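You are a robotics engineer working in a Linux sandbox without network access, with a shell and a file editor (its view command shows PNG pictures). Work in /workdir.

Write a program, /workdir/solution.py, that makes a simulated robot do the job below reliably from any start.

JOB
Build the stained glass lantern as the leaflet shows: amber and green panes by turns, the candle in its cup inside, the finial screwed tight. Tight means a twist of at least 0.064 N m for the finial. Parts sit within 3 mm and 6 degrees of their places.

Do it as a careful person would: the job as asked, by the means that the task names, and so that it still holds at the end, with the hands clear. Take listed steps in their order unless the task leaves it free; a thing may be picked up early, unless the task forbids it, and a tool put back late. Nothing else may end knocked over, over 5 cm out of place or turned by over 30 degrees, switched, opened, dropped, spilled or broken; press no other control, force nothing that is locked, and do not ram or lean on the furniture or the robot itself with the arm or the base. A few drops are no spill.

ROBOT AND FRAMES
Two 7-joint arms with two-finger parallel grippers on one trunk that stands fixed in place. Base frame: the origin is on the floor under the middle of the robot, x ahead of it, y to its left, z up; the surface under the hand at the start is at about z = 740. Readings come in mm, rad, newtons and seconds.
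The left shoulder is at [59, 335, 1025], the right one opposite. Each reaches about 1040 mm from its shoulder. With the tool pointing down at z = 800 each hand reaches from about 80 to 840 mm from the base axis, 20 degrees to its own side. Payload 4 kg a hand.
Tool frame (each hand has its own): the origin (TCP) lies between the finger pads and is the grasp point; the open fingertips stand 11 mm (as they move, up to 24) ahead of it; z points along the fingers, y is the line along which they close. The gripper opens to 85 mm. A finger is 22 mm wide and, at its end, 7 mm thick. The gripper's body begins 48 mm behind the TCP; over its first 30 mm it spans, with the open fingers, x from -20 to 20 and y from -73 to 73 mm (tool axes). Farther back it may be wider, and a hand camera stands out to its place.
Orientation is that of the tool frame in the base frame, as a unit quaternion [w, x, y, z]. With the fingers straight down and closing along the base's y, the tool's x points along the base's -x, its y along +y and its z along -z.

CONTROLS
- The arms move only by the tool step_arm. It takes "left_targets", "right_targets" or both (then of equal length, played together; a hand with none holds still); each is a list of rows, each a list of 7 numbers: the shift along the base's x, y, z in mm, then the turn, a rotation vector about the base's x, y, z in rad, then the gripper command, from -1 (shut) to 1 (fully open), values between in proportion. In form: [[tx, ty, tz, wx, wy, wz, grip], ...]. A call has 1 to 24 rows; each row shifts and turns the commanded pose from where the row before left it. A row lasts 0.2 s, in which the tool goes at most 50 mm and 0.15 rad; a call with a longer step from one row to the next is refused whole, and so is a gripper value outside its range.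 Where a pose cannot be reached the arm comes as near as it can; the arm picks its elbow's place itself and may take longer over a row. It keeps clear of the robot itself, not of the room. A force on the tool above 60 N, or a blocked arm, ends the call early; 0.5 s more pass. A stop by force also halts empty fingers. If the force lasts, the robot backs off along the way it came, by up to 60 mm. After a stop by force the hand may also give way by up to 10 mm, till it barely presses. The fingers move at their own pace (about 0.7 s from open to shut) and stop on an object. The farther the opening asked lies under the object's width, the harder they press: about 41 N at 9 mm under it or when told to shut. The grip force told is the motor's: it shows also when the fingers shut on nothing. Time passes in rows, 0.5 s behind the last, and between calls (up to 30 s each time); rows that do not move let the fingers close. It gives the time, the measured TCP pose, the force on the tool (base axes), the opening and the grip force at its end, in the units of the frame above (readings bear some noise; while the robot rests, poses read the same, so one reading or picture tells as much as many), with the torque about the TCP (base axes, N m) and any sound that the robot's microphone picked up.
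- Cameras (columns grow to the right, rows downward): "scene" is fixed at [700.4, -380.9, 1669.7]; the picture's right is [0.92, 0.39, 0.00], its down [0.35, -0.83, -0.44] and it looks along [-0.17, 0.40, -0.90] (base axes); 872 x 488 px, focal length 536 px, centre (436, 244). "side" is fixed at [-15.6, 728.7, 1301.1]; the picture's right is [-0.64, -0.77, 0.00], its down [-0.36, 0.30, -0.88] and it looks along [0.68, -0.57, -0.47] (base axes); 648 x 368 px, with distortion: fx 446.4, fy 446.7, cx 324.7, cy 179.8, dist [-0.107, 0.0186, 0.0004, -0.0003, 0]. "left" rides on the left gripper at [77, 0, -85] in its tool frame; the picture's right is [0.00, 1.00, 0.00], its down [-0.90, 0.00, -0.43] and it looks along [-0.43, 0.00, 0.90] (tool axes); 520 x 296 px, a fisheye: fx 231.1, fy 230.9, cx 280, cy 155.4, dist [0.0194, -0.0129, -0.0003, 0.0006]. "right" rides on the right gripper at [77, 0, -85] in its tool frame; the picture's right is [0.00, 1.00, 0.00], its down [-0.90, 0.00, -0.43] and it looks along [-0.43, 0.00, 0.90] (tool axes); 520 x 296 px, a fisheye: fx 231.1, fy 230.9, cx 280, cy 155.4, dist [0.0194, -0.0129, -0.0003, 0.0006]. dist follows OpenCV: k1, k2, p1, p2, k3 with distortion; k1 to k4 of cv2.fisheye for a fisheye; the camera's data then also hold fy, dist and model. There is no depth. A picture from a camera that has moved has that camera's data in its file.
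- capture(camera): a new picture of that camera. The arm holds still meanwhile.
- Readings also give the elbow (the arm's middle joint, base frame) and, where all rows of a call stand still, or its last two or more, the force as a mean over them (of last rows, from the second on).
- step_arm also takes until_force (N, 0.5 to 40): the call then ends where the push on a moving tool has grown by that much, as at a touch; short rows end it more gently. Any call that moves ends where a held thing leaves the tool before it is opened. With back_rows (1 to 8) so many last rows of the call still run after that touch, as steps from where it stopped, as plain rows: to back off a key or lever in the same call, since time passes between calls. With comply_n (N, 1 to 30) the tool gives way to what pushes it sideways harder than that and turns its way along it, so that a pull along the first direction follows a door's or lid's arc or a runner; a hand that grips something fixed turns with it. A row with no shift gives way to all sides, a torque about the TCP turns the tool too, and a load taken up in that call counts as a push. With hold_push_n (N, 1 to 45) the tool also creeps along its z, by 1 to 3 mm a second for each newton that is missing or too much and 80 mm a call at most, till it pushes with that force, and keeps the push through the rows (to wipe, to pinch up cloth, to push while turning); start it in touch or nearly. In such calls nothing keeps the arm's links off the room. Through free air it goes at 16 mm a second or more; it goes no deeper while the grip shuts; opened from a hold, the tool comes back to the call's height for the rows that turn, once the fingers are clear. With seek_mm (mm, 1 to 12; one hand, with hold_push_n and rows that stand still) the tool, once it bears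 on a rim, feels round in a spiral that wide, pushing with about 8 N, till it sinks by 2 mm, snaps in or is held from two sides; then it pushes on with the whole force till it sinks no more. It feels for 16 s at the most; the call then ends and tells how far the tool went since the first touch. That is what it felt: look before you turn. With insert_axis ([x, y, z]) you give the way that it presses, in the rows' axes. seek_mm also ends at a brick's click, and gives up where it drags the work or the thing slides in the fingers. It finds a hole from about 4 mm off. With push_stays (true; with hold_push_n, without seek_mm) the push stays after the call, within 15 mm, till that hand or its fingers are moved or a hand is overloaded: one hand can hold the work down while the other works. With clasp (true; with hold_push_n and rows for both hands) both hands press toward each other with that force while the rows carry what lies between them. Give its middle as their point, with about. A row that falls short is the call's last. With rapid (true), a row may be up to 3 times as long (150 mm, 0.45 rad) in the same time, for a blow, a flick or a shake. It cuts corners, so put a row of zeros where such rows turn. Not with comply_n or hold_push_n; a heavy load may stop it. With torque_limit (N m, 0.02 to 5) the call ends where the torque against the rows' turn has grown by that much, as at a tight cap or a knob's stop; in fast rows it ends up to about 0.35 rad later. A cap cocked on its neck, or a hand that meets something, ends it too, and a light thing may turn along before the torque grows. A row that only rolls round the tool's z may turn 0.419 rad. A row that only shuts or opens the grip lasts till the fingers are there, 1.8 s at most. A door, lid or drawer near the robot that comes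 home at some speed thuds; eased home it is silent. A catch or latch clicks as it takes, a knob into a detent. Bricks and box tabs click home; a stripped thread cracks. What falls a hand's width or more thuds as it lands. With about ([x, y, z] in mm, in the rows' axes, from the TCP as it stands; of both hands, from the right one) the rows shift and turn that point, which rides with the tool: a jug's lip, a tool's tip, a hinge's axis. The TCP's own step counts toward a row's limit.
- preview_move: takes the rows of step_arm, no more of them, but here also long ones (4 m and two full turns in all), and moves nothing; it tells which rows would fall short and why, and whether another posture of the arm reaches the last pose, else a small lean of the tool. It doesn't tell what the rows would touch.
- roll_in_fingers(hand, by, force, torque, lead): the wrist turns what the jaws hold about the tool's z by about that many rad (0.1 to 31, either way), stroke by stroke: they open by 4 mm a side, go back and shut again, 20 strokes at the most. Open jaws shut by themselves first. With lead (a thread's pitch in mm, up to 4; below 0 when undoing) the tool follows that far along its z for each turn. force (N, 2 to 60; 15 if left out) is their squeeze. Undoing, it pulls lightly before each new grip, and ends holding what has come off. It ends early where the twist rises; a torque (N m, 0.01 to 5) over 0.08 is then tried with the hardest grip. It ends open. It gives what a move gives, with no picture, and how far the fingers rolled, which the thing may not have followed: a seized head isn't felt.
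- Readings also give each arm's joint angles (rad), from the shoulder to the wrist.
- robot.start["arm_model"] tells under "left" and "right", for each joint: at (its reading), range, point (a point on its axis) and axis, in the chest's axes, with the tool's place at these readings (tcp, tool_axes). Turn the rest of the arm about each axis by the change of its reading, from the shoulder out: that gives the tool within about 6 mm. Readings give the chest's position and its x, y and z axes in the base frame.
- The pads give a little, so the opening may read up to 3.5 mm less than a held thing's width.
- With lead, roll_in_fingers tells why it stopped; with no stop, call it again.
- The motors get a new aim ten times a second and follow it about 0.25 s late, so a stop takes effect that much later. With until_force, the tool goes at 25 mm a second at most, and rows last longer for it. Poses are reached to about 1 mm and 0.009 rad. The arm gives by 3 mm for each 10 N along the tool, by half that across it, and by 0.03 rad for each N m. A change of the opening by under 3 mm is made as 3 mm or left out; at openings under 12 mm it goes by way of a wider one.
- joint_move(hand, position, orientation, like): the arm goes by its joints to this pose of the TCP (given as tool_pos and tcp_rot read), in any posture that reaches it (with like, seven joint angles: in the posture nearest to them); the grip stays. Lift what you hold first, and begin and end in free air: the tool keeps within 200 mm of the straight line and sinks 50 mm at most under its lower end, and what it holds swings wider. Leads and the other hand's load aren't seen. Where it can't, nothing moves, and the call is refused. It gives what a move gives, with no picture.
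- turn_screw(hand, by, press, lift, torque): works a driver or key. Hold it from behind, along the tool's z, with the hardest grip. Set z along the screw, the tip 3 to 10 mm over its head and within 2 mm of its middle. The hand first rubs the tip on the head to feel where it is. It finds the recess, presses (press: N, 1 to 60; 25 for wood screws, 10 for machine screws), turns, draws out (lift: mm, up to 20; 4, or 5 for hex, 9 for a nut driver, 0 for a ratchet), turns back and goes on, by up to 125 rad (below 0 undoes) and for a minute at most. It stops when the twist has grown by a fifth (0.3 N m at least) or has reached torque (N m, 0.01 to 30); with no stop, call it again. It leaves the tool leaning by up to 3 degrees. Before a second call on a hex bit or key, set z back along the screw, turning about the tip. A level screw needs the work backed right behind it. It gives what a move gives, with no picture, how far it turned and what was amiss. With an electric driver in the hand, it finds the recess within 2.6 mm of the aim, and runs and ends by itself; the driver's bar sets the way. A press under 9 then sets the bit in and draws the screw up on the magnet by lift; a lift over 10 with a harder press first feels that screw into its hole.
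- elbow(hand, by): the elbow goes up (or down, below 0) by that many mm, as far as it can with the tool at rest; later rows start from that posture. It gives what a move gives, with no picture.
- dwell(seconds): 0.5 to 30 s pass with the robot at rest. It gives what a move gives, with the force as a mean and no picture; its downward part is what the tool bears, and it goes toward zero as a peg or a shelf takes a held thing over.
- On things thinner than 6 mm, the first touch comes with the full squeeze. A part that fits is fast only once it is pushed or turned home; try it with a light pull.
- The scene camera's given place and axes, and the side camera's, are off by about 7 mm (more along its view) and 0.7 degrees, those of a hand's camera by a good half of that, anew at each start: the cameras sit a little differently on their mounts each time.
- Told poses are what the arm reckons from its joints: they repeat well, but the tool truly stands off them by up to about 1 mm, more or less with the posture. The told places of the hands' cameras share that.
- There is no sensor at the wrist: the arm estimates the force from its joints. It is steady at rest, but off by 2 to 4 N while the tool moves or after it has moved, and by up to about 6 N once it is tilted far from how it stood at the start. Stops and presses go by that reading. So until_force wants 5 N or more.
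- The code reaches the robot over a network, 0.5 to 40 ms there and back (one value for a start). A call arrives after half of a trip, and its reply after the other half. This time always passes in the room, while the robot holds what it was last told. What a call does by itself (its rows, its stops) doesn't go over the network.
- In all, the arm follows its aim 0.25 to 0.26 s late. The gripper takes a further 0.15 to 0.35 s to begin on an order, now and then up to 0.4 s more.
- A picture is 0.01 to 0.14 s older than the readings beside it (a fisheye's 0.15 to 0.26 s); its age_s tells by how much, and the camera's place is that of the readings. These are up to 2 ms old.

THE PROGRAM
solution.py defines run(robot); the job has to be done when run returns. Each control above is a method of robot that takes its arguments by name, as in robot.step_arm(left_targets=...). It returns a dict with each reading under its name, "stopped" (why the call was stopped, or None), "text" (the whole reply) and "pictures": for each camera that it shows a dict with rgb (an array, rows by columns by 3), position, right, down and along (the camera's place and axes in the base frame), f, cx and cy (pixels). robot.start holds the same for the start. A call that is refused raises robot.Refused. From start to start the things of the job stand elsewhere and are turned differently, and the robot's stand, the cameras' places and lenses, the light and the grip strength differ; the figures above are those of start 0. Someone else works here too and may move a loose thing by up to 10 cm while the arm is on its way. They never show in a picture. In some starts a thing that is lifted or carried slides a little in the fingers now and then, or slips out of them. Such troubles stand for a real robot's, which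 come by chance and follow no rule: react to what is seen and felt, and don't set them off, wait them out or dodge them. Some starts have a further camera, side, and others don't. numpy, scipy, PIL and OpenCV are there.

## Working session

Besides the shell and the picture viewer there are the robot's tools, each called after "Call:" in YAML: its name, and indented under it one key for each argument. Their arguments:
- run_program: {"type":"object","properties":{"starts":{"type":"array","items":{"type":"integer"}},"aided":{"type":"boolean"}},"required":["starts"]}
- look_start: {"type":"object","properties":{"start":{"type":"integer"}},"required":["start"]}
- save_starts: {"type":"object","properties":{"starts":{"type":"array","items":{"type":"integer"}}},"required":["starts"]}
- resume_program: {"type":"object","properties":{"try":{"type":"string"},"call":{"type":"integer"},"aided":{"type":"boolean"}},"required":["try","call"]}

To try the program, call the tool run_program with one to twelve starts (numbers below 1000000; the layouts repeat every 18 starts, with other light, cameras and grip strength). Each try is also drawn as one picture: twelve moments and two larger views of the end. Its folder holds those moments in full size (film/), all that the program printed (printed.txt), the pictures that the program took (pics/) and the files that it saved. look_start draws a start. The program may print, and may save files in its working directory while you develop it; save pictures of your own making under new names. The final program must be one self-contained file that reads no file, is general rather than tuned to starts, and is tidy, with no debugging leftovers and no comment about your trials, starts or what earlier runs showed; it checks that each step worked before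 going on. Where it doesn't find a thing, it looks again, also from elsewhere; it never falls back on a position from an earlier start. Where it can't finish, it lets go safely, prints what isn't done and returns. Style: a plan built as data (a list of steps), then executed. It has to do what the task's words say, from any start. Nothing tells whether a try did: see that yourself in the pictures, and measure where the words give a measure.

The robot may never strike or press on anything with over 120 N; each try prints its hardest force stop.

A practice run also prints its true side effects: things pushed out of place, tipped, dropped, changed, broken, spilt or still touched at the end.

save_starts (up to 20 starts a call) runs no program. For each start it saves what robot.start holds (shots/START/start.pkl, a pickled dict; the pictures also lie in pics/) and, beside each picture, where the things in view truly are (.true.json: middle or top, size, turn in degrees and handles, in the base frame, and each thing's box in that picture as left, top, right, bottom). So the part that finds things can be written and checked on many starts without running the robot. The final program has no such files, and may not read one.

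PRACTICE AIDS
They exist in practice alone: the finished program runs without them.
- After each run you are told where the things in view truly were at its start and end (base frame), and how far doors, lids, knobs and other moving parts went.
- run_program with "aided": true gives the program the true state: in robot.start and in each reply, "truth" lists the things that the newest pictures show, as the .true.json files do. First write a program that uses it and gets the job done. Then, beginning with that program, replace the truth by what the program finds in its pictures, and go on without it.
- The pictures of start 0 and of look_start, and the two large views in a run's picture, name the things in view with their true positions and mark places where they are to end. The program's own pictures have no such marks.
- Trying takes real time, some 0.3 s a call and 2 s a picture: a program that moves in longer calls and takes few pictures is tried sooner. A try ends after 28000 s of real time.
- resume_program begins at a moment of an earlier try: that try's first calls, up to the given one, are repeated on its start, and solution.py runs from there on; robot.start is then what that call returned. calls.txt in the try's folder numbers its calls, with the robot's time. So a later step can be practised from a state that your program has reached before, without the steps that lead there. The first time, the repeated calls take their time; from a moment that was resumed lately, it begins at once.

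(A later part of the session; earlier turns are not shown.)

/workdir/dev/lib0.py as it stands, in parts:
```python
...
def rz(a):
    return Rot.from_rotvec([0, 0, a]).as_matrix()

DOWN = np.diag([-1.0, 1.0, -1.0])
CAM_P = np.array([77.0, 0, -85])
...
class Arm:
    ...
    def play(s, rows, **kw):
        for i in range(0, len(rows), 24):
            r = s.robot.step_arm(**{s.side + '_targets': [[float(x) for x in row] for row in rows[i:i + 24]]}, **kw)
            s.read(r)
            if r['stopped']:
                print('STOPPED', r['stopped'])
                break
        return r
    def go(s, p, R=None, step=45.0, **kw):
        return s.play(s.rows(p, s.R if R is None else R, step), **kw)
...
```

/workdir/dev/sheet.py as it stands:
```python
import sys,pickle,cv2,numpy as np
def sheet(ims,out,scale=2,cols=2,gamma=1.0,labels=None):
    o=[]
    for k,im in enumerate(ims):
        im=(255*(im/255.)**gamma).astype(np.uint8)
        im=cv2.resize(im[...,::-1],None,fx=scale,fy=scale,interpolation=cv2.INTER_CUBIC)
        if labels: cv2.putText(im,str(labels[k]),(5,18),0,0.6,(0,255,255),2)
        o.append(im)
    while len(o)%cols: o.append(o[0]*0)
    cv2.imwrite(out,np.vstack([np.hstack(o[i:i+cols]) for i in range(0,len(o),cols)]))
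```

View /workdir/tmp/e0.png

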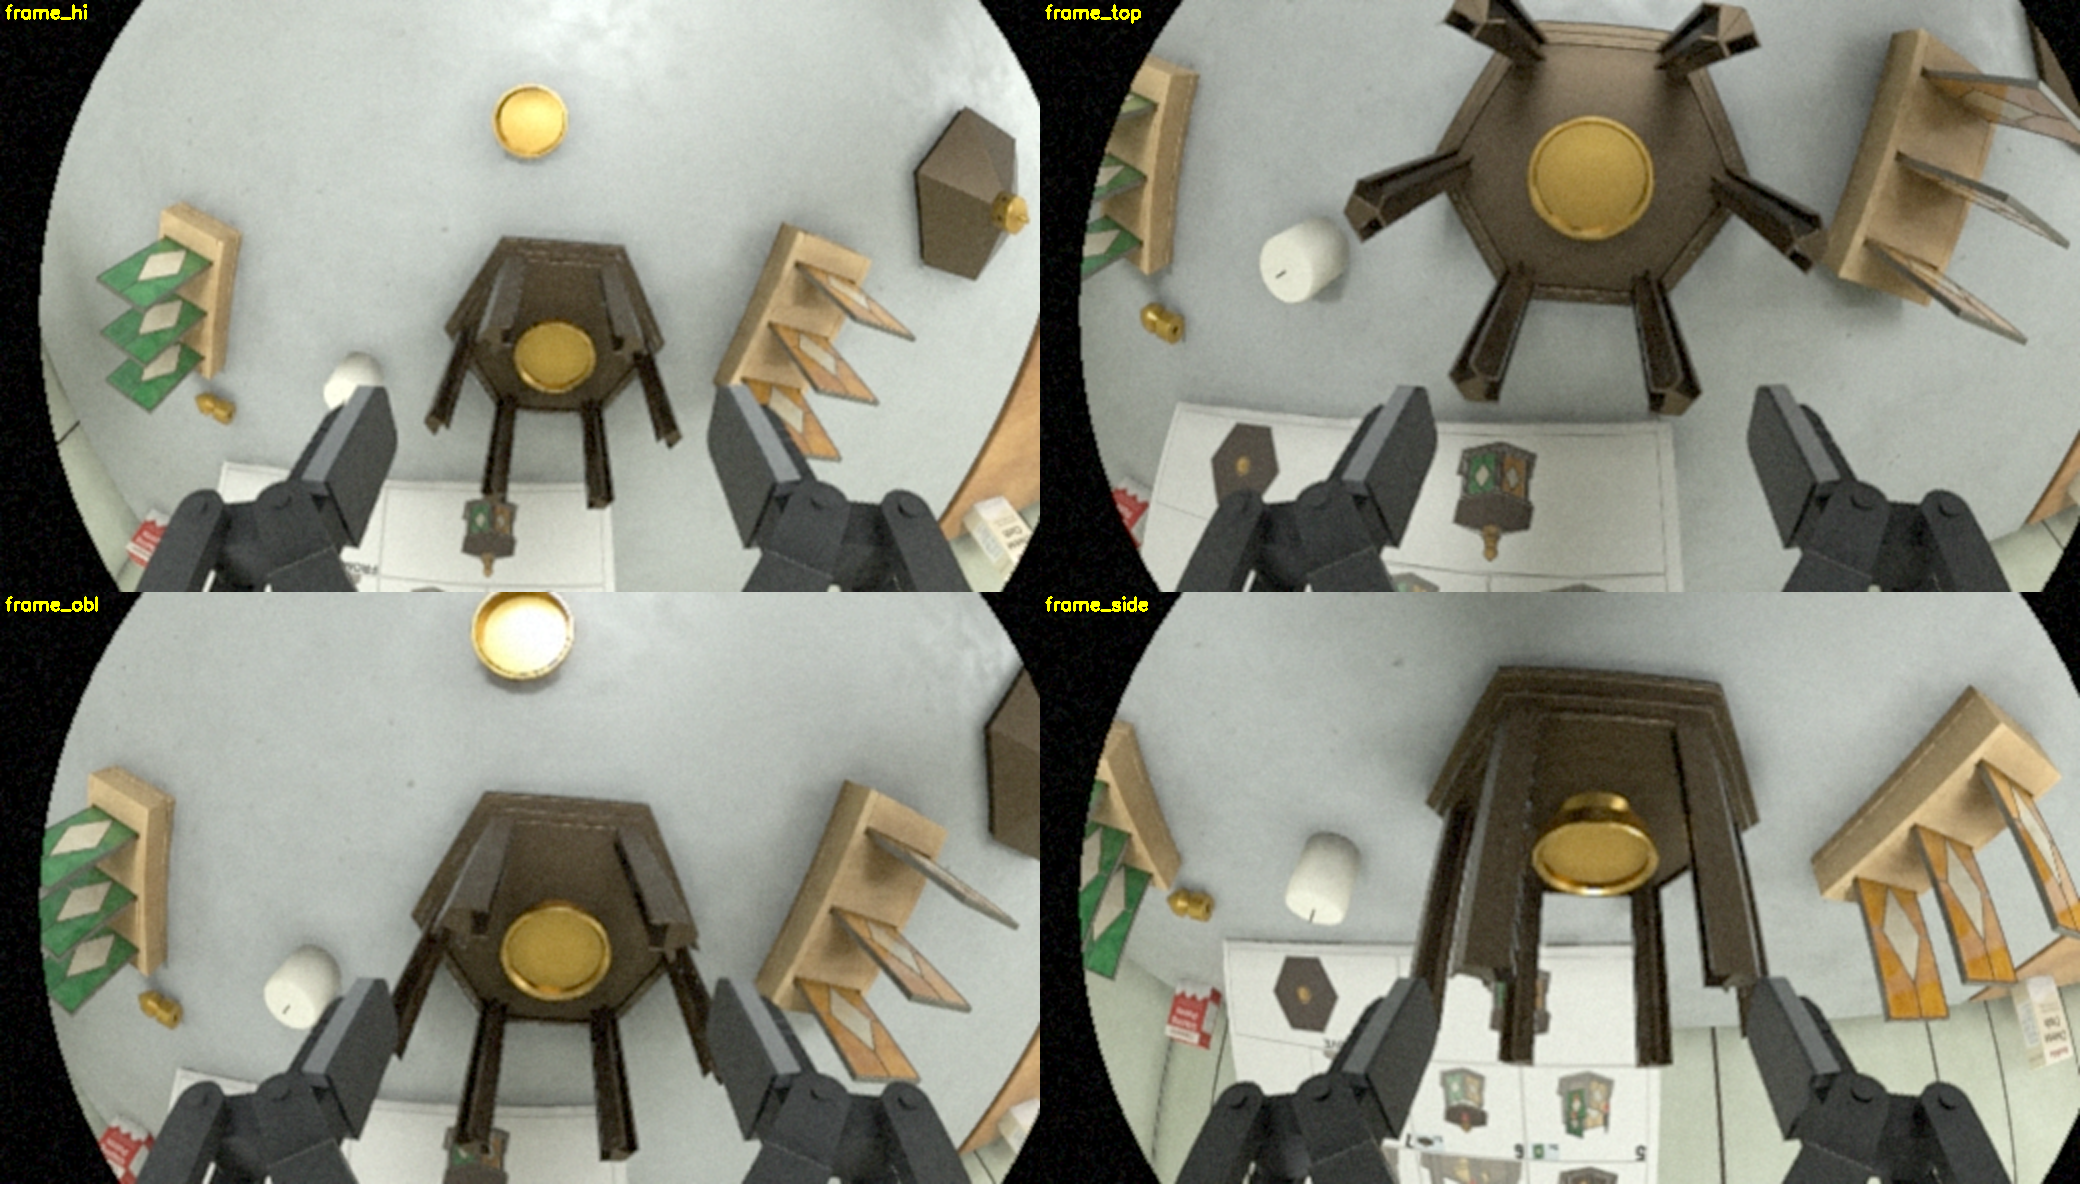

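View /workdir/tmp/e1.png

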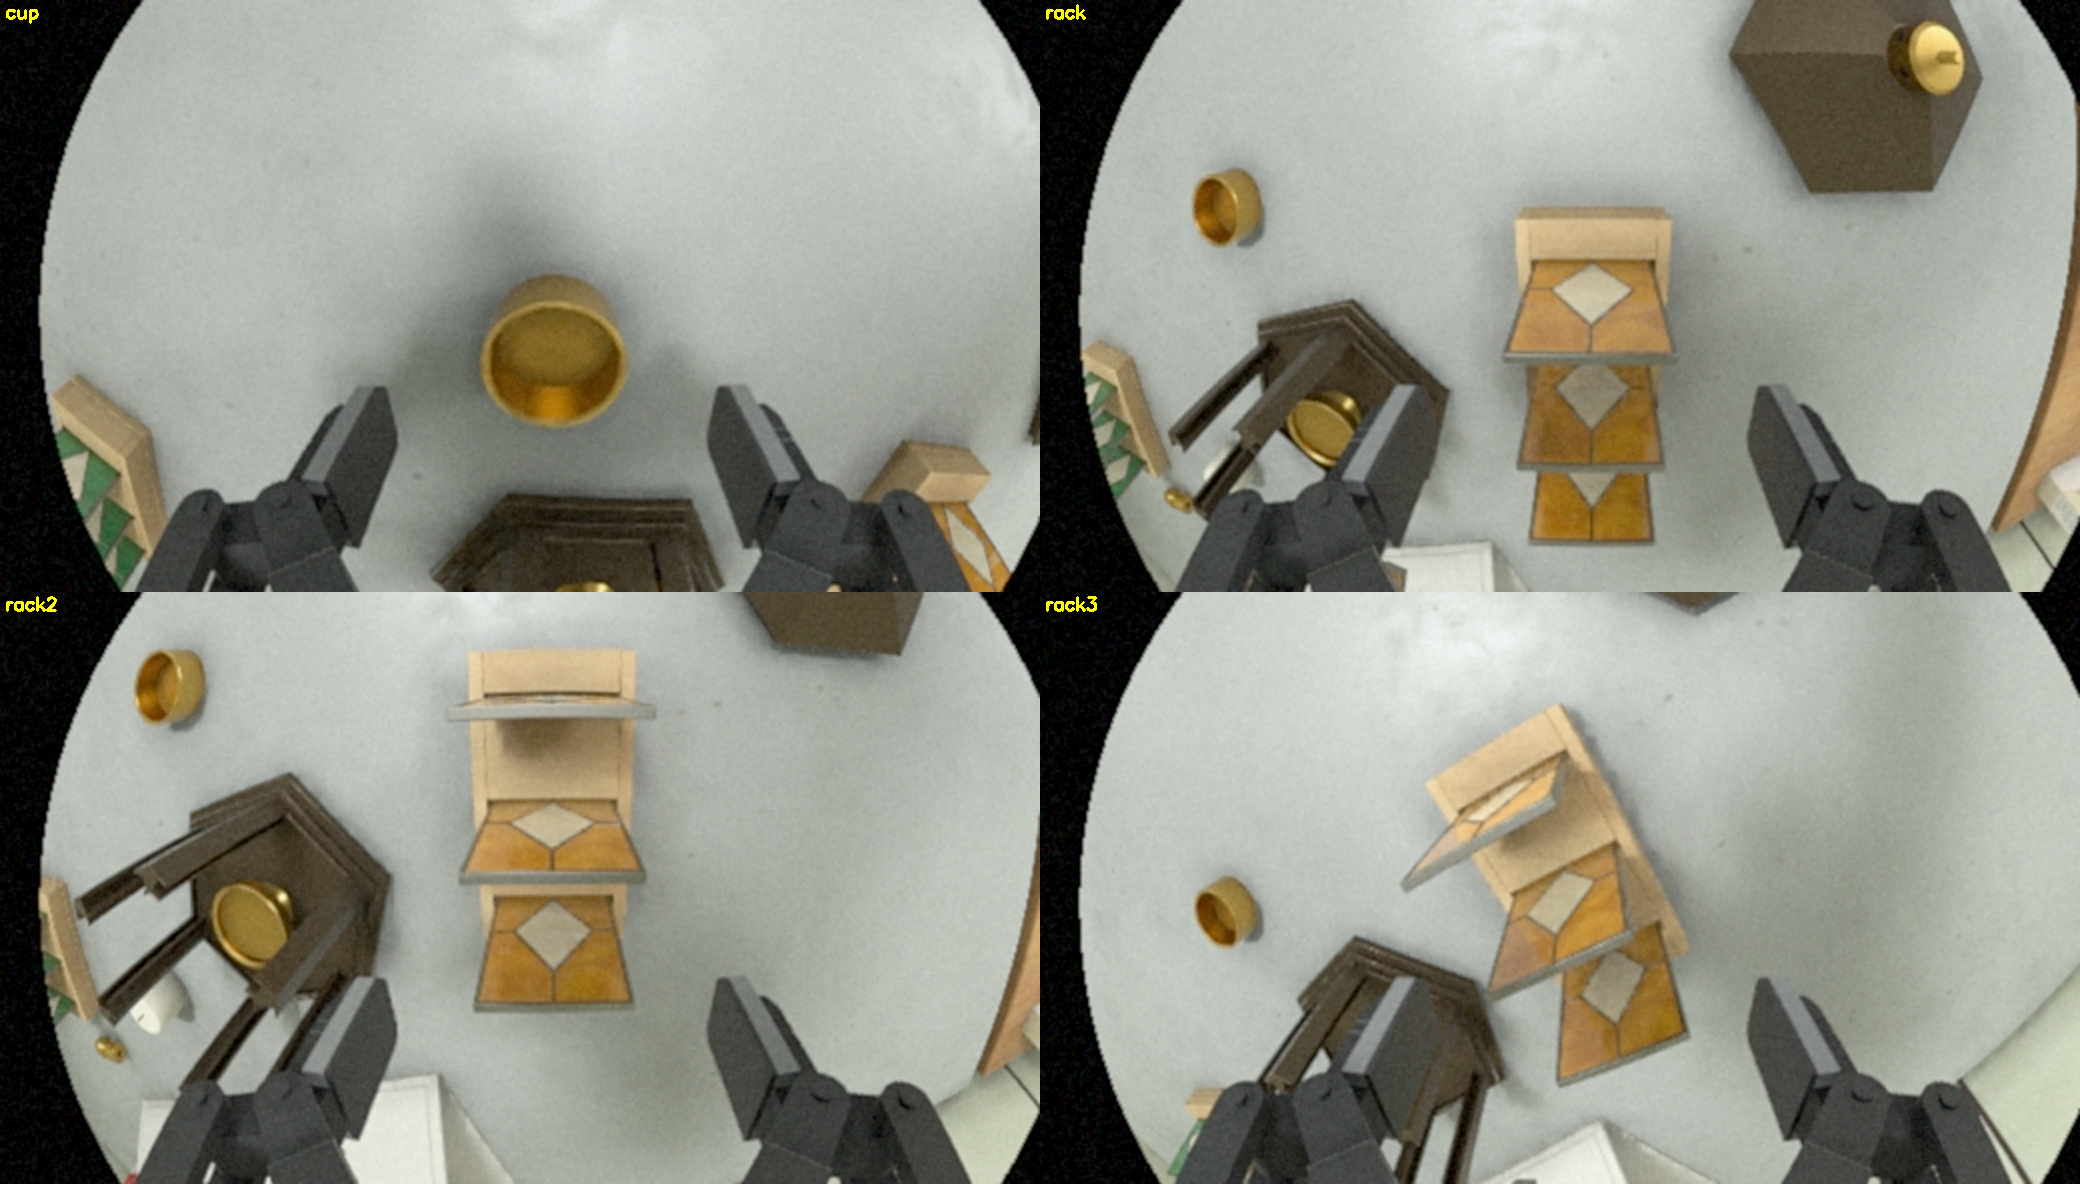

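View /workdir/tmp/e2.png

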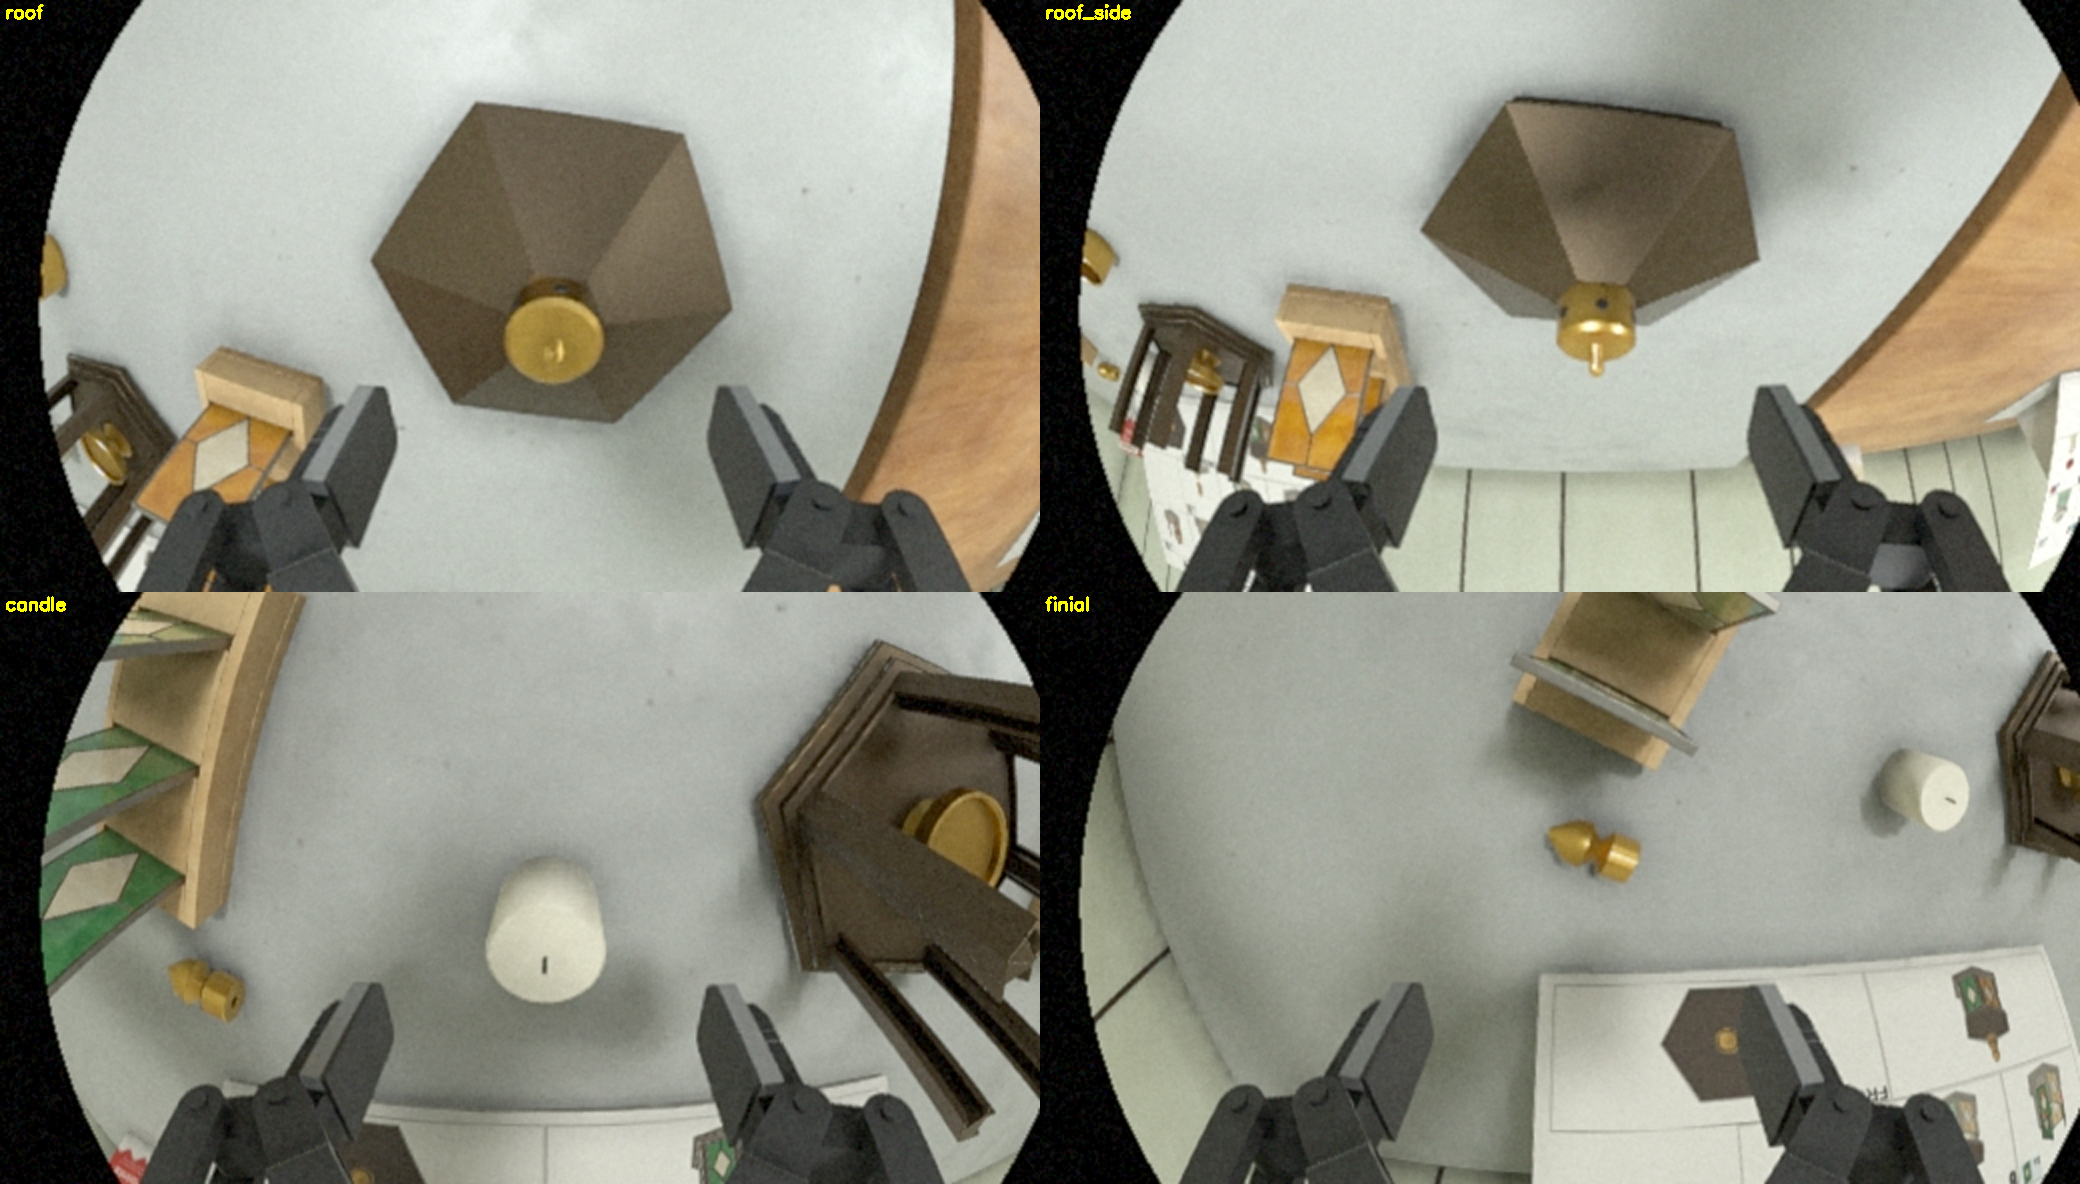

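View /workdir/tmp/e3.png

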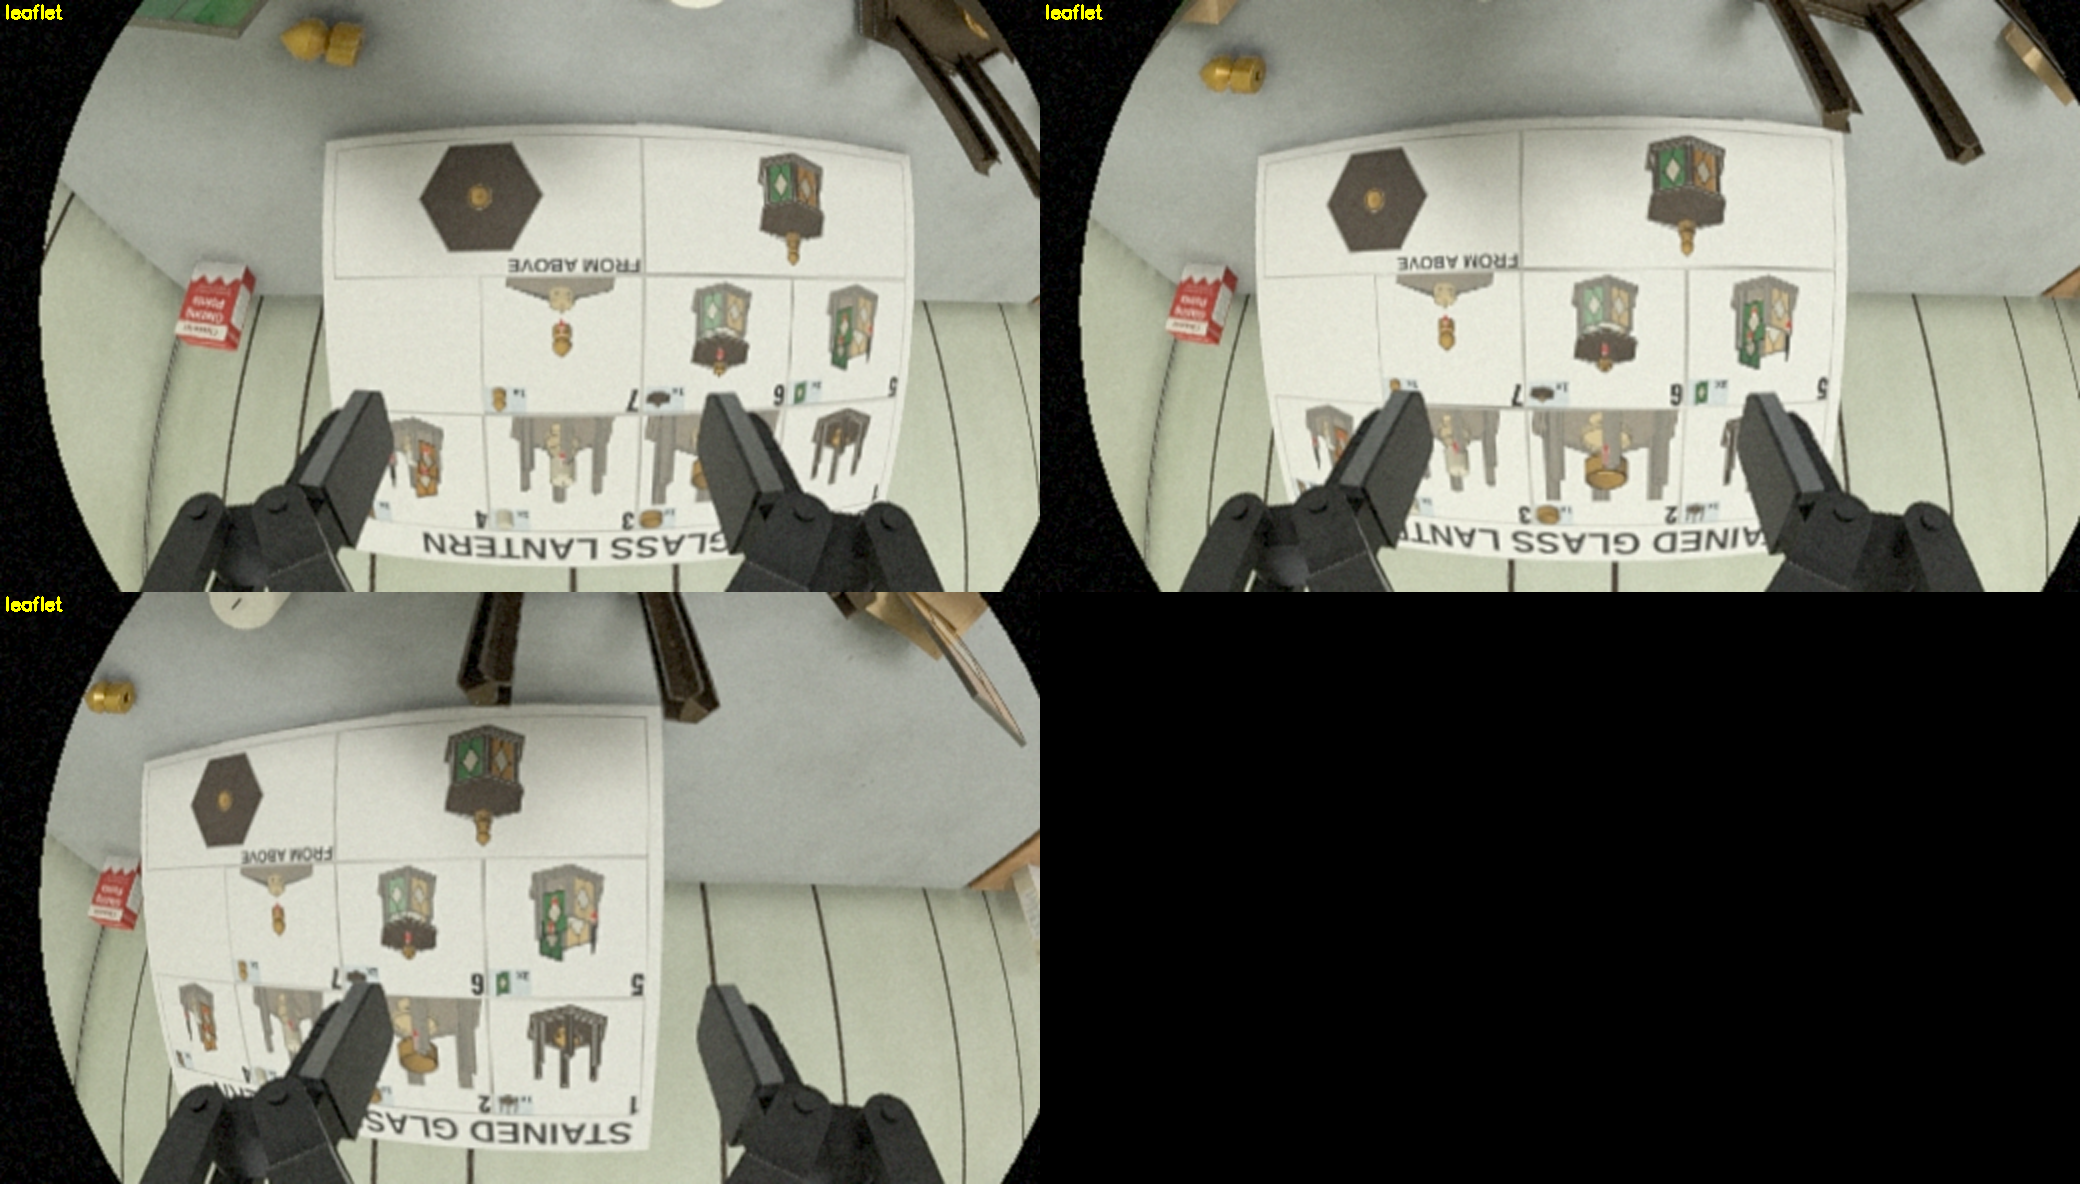

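```bash
cd /workdir && cat > dev/explore2.py <<'EOF'
def ry(a): return Rot.from_rotvec([0, a, 0]).as_matrix()
def run(robot):
    L, Rr = Arm(robot, 'left'), Arm(robot, 'right')
    log = []
    rad = np.radians
    def snap(a, tag, cam=None):
        a.play([[0, 0, 0, 0, 0, 0, a.grip]])
        r = robot.capture(camera=cam or a.side)
        pic = r['pictures'][cam or a.side]
        log.append(dict(tag=tag, side=a.side, p=a.p, R=a.R, pic=pic, w=a.w, q=a.q, other=(Rr.p, Rr.R) if a is L else (L.p, L.R)))
        print(tag, a.p, a.q, a.w)
    def campose(cam, R): return np.asarray(cam, float) - R @ CAM_P
    c = np.array([646, 88, 740.0])
    Rr.go([400, -300, 1050], DOWN)
    # round the frame
    for yaw in range(0, 301, 30):
        R = rz(rad(yaw)) @ DOWN
        L.go(c + [0, 0, 170], R); snap(L, f'ring{yaw}')
        L.go(c + rz(rad(yaw)) @ [55, 0, 150], R); snap(L, f'top{yaw}')
    for yaw in (200, 100, 0):
        L.go(c + [0, 0, 200], rz(rad(yaw)) @ DOWN)
    # post tops from close: tool leaning back, camera above the post
    for k, ang in enumerate((85, 145)):
        post = c + [66 * np.cos(rad(ang)), 66 * np.sin(rad(ang)), 115]
        R = ry(rad(-0)) @ DOWN
        L.go(campose(post + [-10, 0, 120], R), R); snap(L, f'post{ang}')
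    # camera low side: lean so that the camera is near the post
    R = ry(rad(-45)) @ DOWN
    post = c + [66 * np.cos(rad(145)), 66 * np.sin(rad(145)), 115]
    L.go(campose(post + [-30, 0, 120], R), R)
    for d in ([-30, 0, 70], [-20, 0, 55], [-20, 15, 55], [-20, -25, 55], [-20, -70, 55]):
        L.go(campose(post + d, R), R); snap(L, 'near')
    L.go([560, 88, 1000], DOWN)
    for g in (0.5, 0.0, -0.5, -1.0, 1.0):
        L.grip = g
        L.play([[0, 0, 0, 0, 0, 0, g]] * 3); snap(L, f'grip{g}')
    # the left gripper as the right camera sees it
    L.go([520, 60, 950], DOWN)
    R = rz(rad(90)) @ ry(rad(-60)) @ DOWN
    Rr.go([480, -250, 1050], rz(rad(90)) @ DOWN)
    Rr.go([520, -130, 1080], R); snap(Rr, 'hand')
    L.go([520, 60, 950], rz(rad(90)) @ DOWN); snap(Rr, 'hand90')
    L.grip = -1
    L.go([520, 60, 950], rz(rad(180)) @ DOWN); snap(Rr, 'hand180')
    L.go([520, 60, 950], rz(rad(270)) @ DOWN); snap(Rr, 'hand270')
    pickle.dump(log, open('log.pkl', 'wb'))
EOF
cat dev/lib0.py dev/explore2.py > solution.py
```

```text
(no output)
```

Call:
run_program:
  starts: [0]

```text
start 0: the program ran to its end; ended at 96 s after 122 calls; force stops 0; side effects: none; picture: runs/004_start0/film.png
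truly, at the start (base frame, mm): lantern frame middle [646.0, 88.0, 797.0], turned 85.0 degrees; candle cup middle [494.0, 74.0, 752.0], turned -109.0 degrees; lantern candle middle [682.0, -71.0, 761.0], turned -141.0 degrees; amber pane middle [589.0, 280.0, 798.0], turned -105.0 degrees; amber pane middle [636.0, 267.0, 798.0], turned -105.0 degrees; amber pane middle [682.0, 255.0, 798.0], turned -105.0 degrees; green pane middle [563.0, -201.0, 798.0], turned -117.0 degrees; green pane middle [606.0, -224.0, 798.0], turned -117.0 degrees; green pane middle [648.0, -246.0, 798.0], turned -117.0 degrees; lantern roof middle [519.0, 448.0, 778.0], turned 81.0 degrees; finial middle [725.0, -253.0, 752.0], turned 68.0 degrees; pane rack middle [634.0, 268.0, 754.0], turned -105.0 degrees; pane rack middle [604.0, -223.0, 754.0], turned -117.0 degrees
truly, at the end (base frame, mm): lantern frame middle [646.0, 88.0, 797.0], turned 85.0 degrees; candle cup middle [494.0, 74.0, 752.0], turned -109.0 degrees; lantern candle middle [682.0, -71.0, 761.0], turned -141.0 degrees; amber pane middle [589.0, 280.0, 798.0], turned -105.0 degrees; amber pane middle [636.0, 267.0, 798.0], turned -105.0 degrees; amber pane middle [682.0, 255.0, 798.0], turned -105.0 degrees; green pane middle [563.0, -201.0, 798.0], turned -117.0 degrees; green pane middle [606.0, -224.0, 798.0], turned -117.0 degrees; green pane middle [648.0, -246.0, 798.0], turned -117.0 degrees; lantern roof middle [519.0, 448.0, 778.0], turned 81.0 degrees; finial middle [725.0, -253.0, 752.0], turned 68.0 degrees; pane rack middle [634.0, 268.0, 754.0], turned -105.0 degrees; pane rack middle [604.0, -223.0, 754.0], turned -117.0 degrees; lantern leaflet middle [901.0, -72.0, 873.0], turned -89.0 degrees
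5  0.182  1.255  1.154] 85.2
ring120 [645.4  87.7 910.5] [ 0.349  0.894 -0.108  0.904  0.089  1.346  0.611] 85.2
top120 [618.5 135.6 889.9] [ 0.274  0.806 -0.119  1.154  0.091  1.19   0.658] 85.2
ring150 [646.5  88.5 909.5] [ 0.393  0.894  0.007  0.901 -0.005  1.347  0.136] 85.2
top150 [597.8 115.7 890.2] [0.377 0.766 0.    1.223 0.    1.15  0.145] 85.2
ring180 [646.8  87.7 909.7] [ 0.438  0.894  0.124  0.901 -0.099  1.354 -0.339] 85.2
top180 [590.8  88.1 889.8] [ 0.485  0.777  0.119  1.206 -0.091  1.164 -0.365] 85.2
ring210 [645.9  87.5 910. ] [ 0.485  0.894  0.241  0.909 -0.187  1.358 -0.808] 85.2
top210 [598.1  60.9 890.4] [ 0.574  0.824  0.239  1.119 -0.183  1.218 -0.871] 85.2
ring240 [646.2  88.2 910.4] [ 0.529  0.899  0.354  0.915 -0.279  1.367 -1.297] 85.2
top240 [618.5  40.8 889.8] [ 0.62   0.902  0.349  0.977 -0.283  1.304 -1.372] 85.2
ring270 [645.9  87.5 909.4] [ 0.572  0.915  0.48   0.916 -0.386  1.386 -1.758] 85.2
top270 [646.1  33.5 890.7] [ 0.628  0.991  0.473  0.81  -0.398  1.407 -1.854] 85.2
ring300 [646.5  88.1 909.3] [ 0.609  0.929  0.578  0.913 -0.457  1.405 -2.255] 85.2
top300 [673.3  40.2 890.5] [ 0.588  1.075  0.559  0.637 -0.485  1.511 -2.358] 85.2
post85 [718.3 153.4 890.4] [ 0.161  1.101 -0.421  0.574  0.374  1.511  2.752] 85.2
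post145 [658.7 125.7 890.3] [ 0.155  0.941 -0.442  0.942  0.365  1.318  2.625] 85.2
near [676.6 125.9 919.2] [0.833 0.642 0.531 1.824 0.998 0.063 1.651] 85.2
near [686.5 125.7 904.3] [0.834 0.691 0.565 1.81  0.998 0.005 1.632] 85.2
near [686.4 140.5 904.7] [ 0.831  0.688  0.602  1.834  1.007 -0.037  1.639] 85.2
near [686.9 101.1 903.6] [0.813 0.693 0.469 1.758 0.99  0.099 1.632] 85.2
near [686.1  56.  904.7] [0.846 0.719 0.405 1.679 0.965 0.201 1.623] 85.2
grip0.5 [559.9  88.1 999.7] [ 0.251  0.661 -0.401  1.115  0.244  1.41   2.529] 64.4
grip0.0 [559.9  88.1 999.7] [ 0.251  0.661 -0.401  1.115  0.244  1.41   2.529] 42.4
grip-0.5 [559.9  88.2 999.7] [ 0.251  0.661 -0.401  1.115  0.244  1.41   2.529] 21.2
grip-1.0 [559.9  88.1 999.7] [ 0.251  0.661 -0.401  1.115  0.244  1.41   2.529] 0.0
grip1.0 [559.9  88.1 999.7] [ 0.251  0.661 -0.401  1.115  0.244  1.41   2.529] 85.2
hand [ 473.9 -228.1 1056.5] [-0.475  1.304 -2.34   1.571  1.19   2.051  3.06 ] 85.2
hand90 [ 473.9 -228.1 1056.5] [-0.475  1.304 -2.34   1.571  1.19   2.051  3.06 ] 85.2
hand180 [ 473.9 -228.1 1056.5] [-0.475  1.304 -2.34   1.571  1.19   2.051  3.06 ] 85.2
hand270 [ 473.9 -228.1 1056.5] [-0.475  1.304 -2.34   1.571  1.19   2.051  3.06 ] 85.2
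```

```bash
cd /workdir; python3 -c "
import sys; sys.path.insert(0,'dev')
from sheet import *
log=pickle.load(open('runs/004_start0/log.pkl','rb'))
print([(i,e['tag']) for i,e in enumerate(log)])
s=[log[i] for i in (24,25,26,28)]
sheet([e['pic']['rgb'] for e in s],f'tmp/e0.png',2,2,0.5,[e['tag'] for e in s])
s=[log[i] for i in (34,35,36,37,32,30)]
sheet([e['pic']['rgb'] for e in s],f'tmp/e1.png',1.5,2,0.7,[e['tag'] for e in s])
"
```

```text
[(0, 'ring0'), (1, 'top0'), (2, 'ring30'), (3, 'top30'), (4, 'ring60'), (5, 'top60'), (6, 'ring90'), (7, 'top90'), (8, 'ring120'), (9, 'top120'), (10, 'ring150'), (11, 'top150'), (12, 'ring180'), (13, 'top180'), (14, 'ring210'), (15, 'top210'), (16, 'ring240'), (17, 'top240'), (18, 'ring270'), (19, 'top270'), (20, 'ring300'), (21, 'top300'), (22, 'post85'), (23, 'post145'), (24, 'near'), (25, 'near'), (26, 'near'), (27, 'near'), (28, 'near'), (29, 'grip0.5'), (30, 'grip0.0'), (31, 'grip-0.5'), (32, 'grip-1.0'), (33, 'grip1.0'), (34, 'hand'), (35, 'hand90'), (36, 'hand180'), (37, 'hand270')]
```

View /workdir/tmp/e0.png

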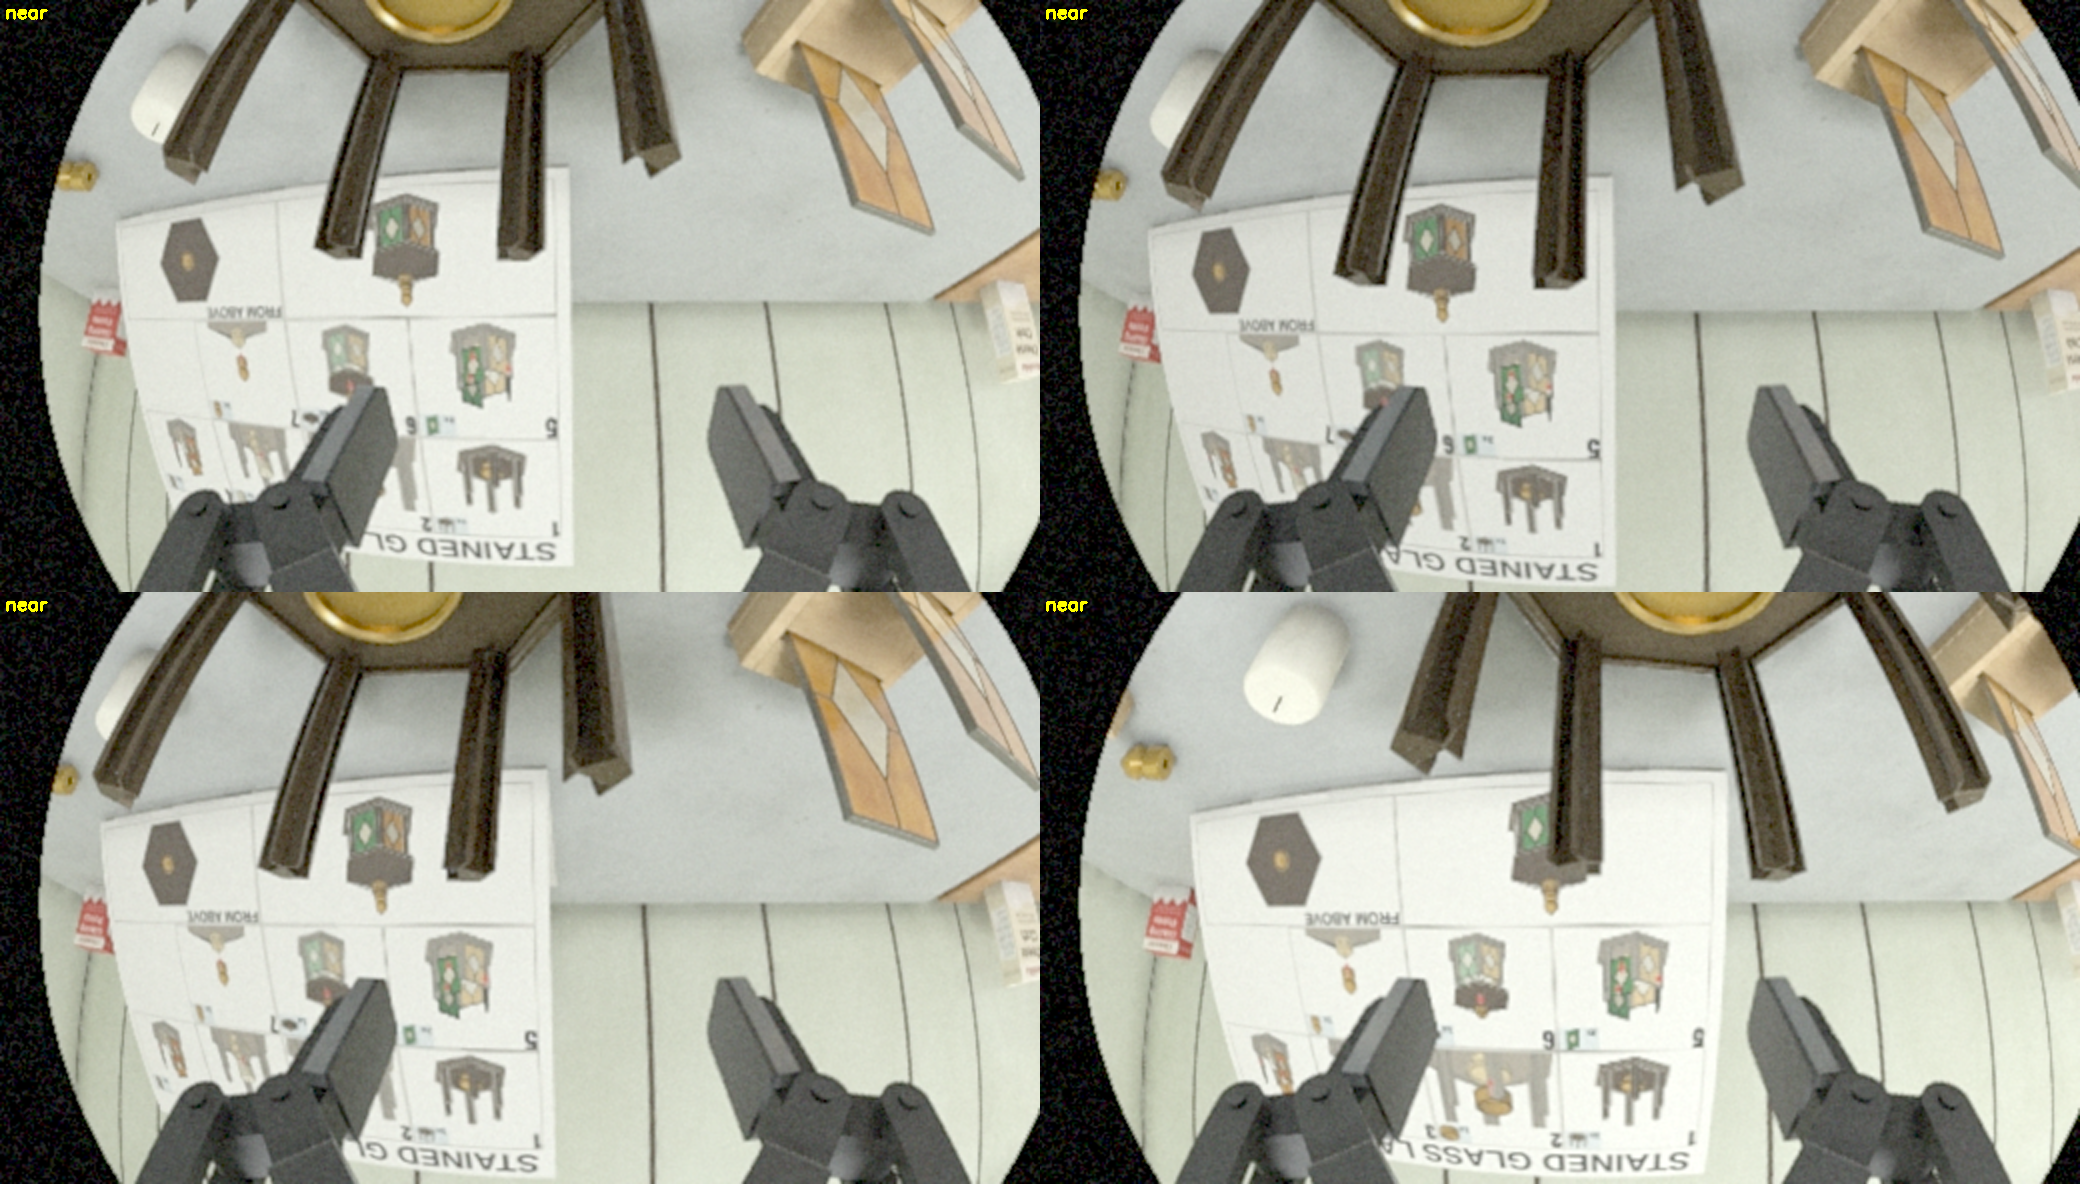

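View /workdir/tmp/e1.png

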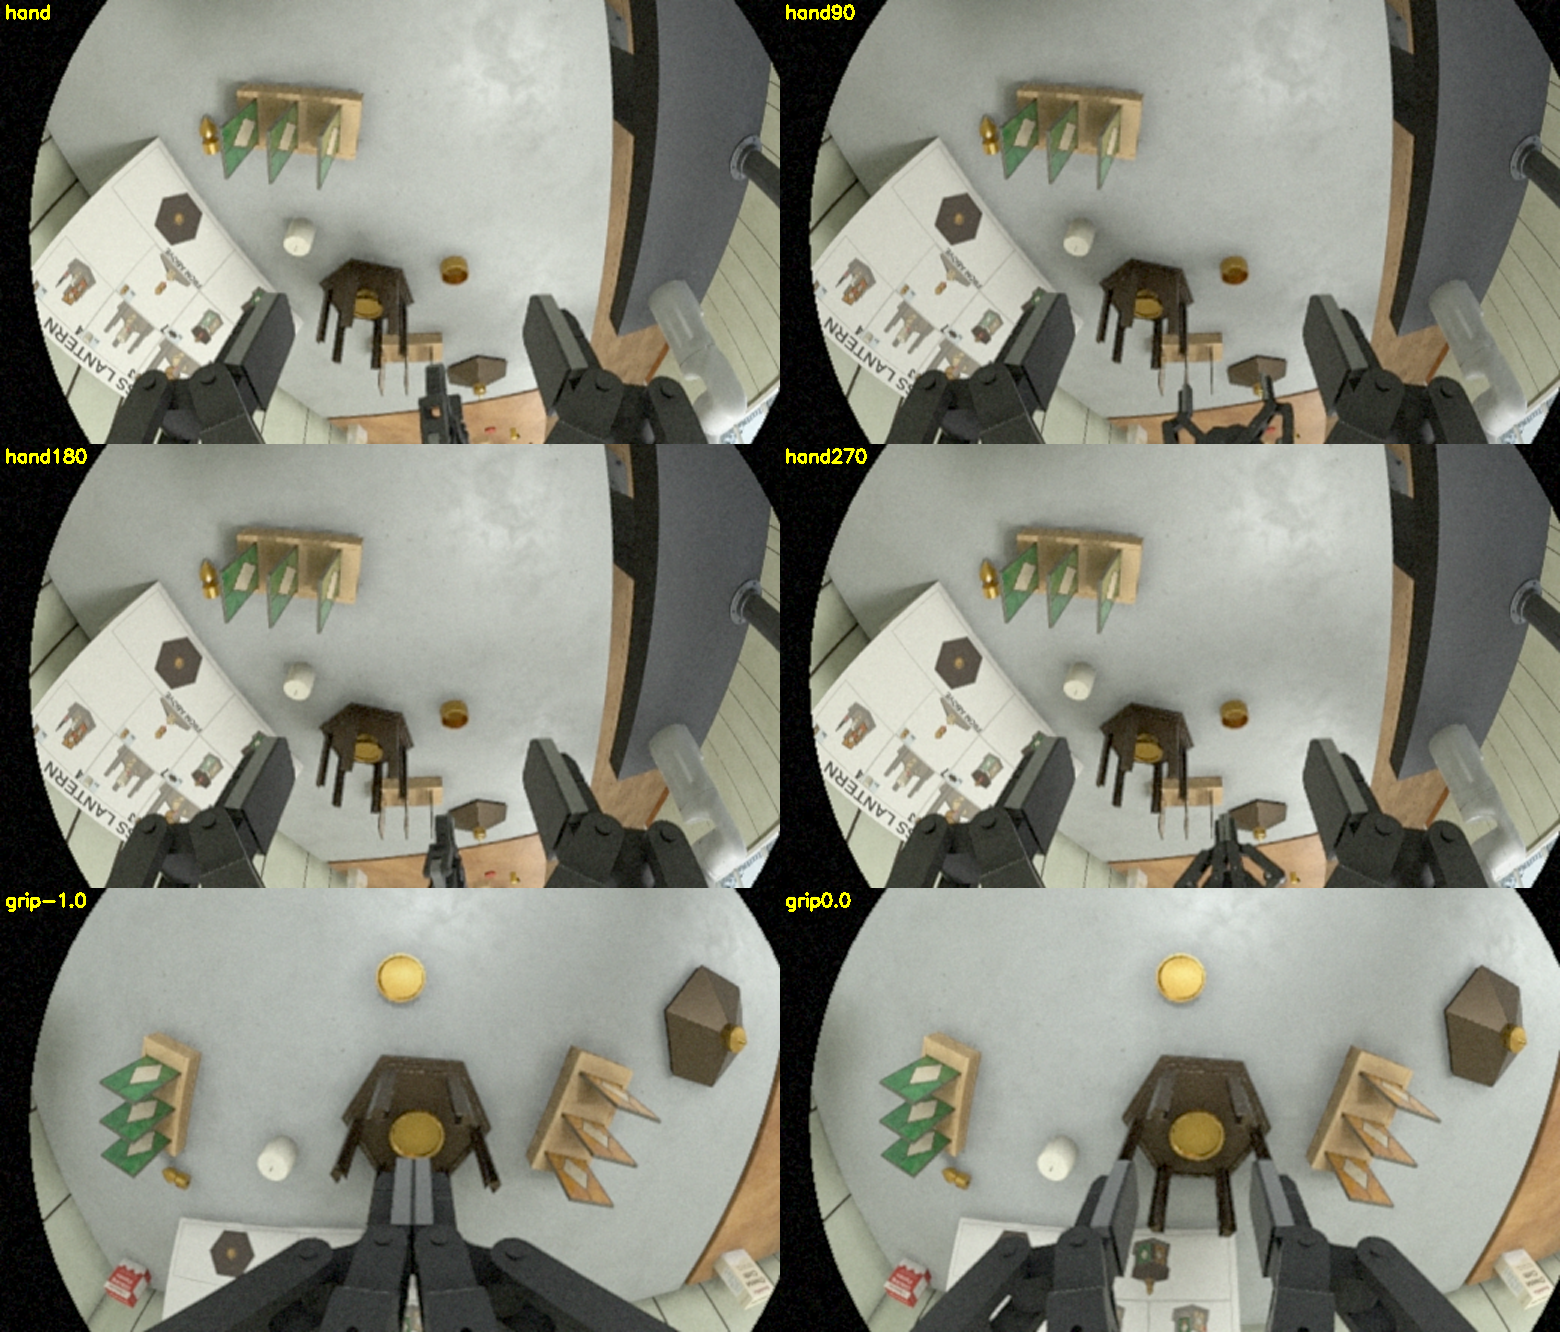

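```bash
cd /workdir; python3 -c "
import sys; sys.path.insert(0,'dev')
from sheet import *
log=pickle.load(open('runs/004_start0/log.pkl','rb'))
s=[log[i] for i in (3,7,22,23)]
sheet([e['pic']['rgb'][:230,150:430] for e in s],f'tmp/e0.png',3.5,2,0.5,[e['tag'] for e in s])
"
```

```text
(no output)
```

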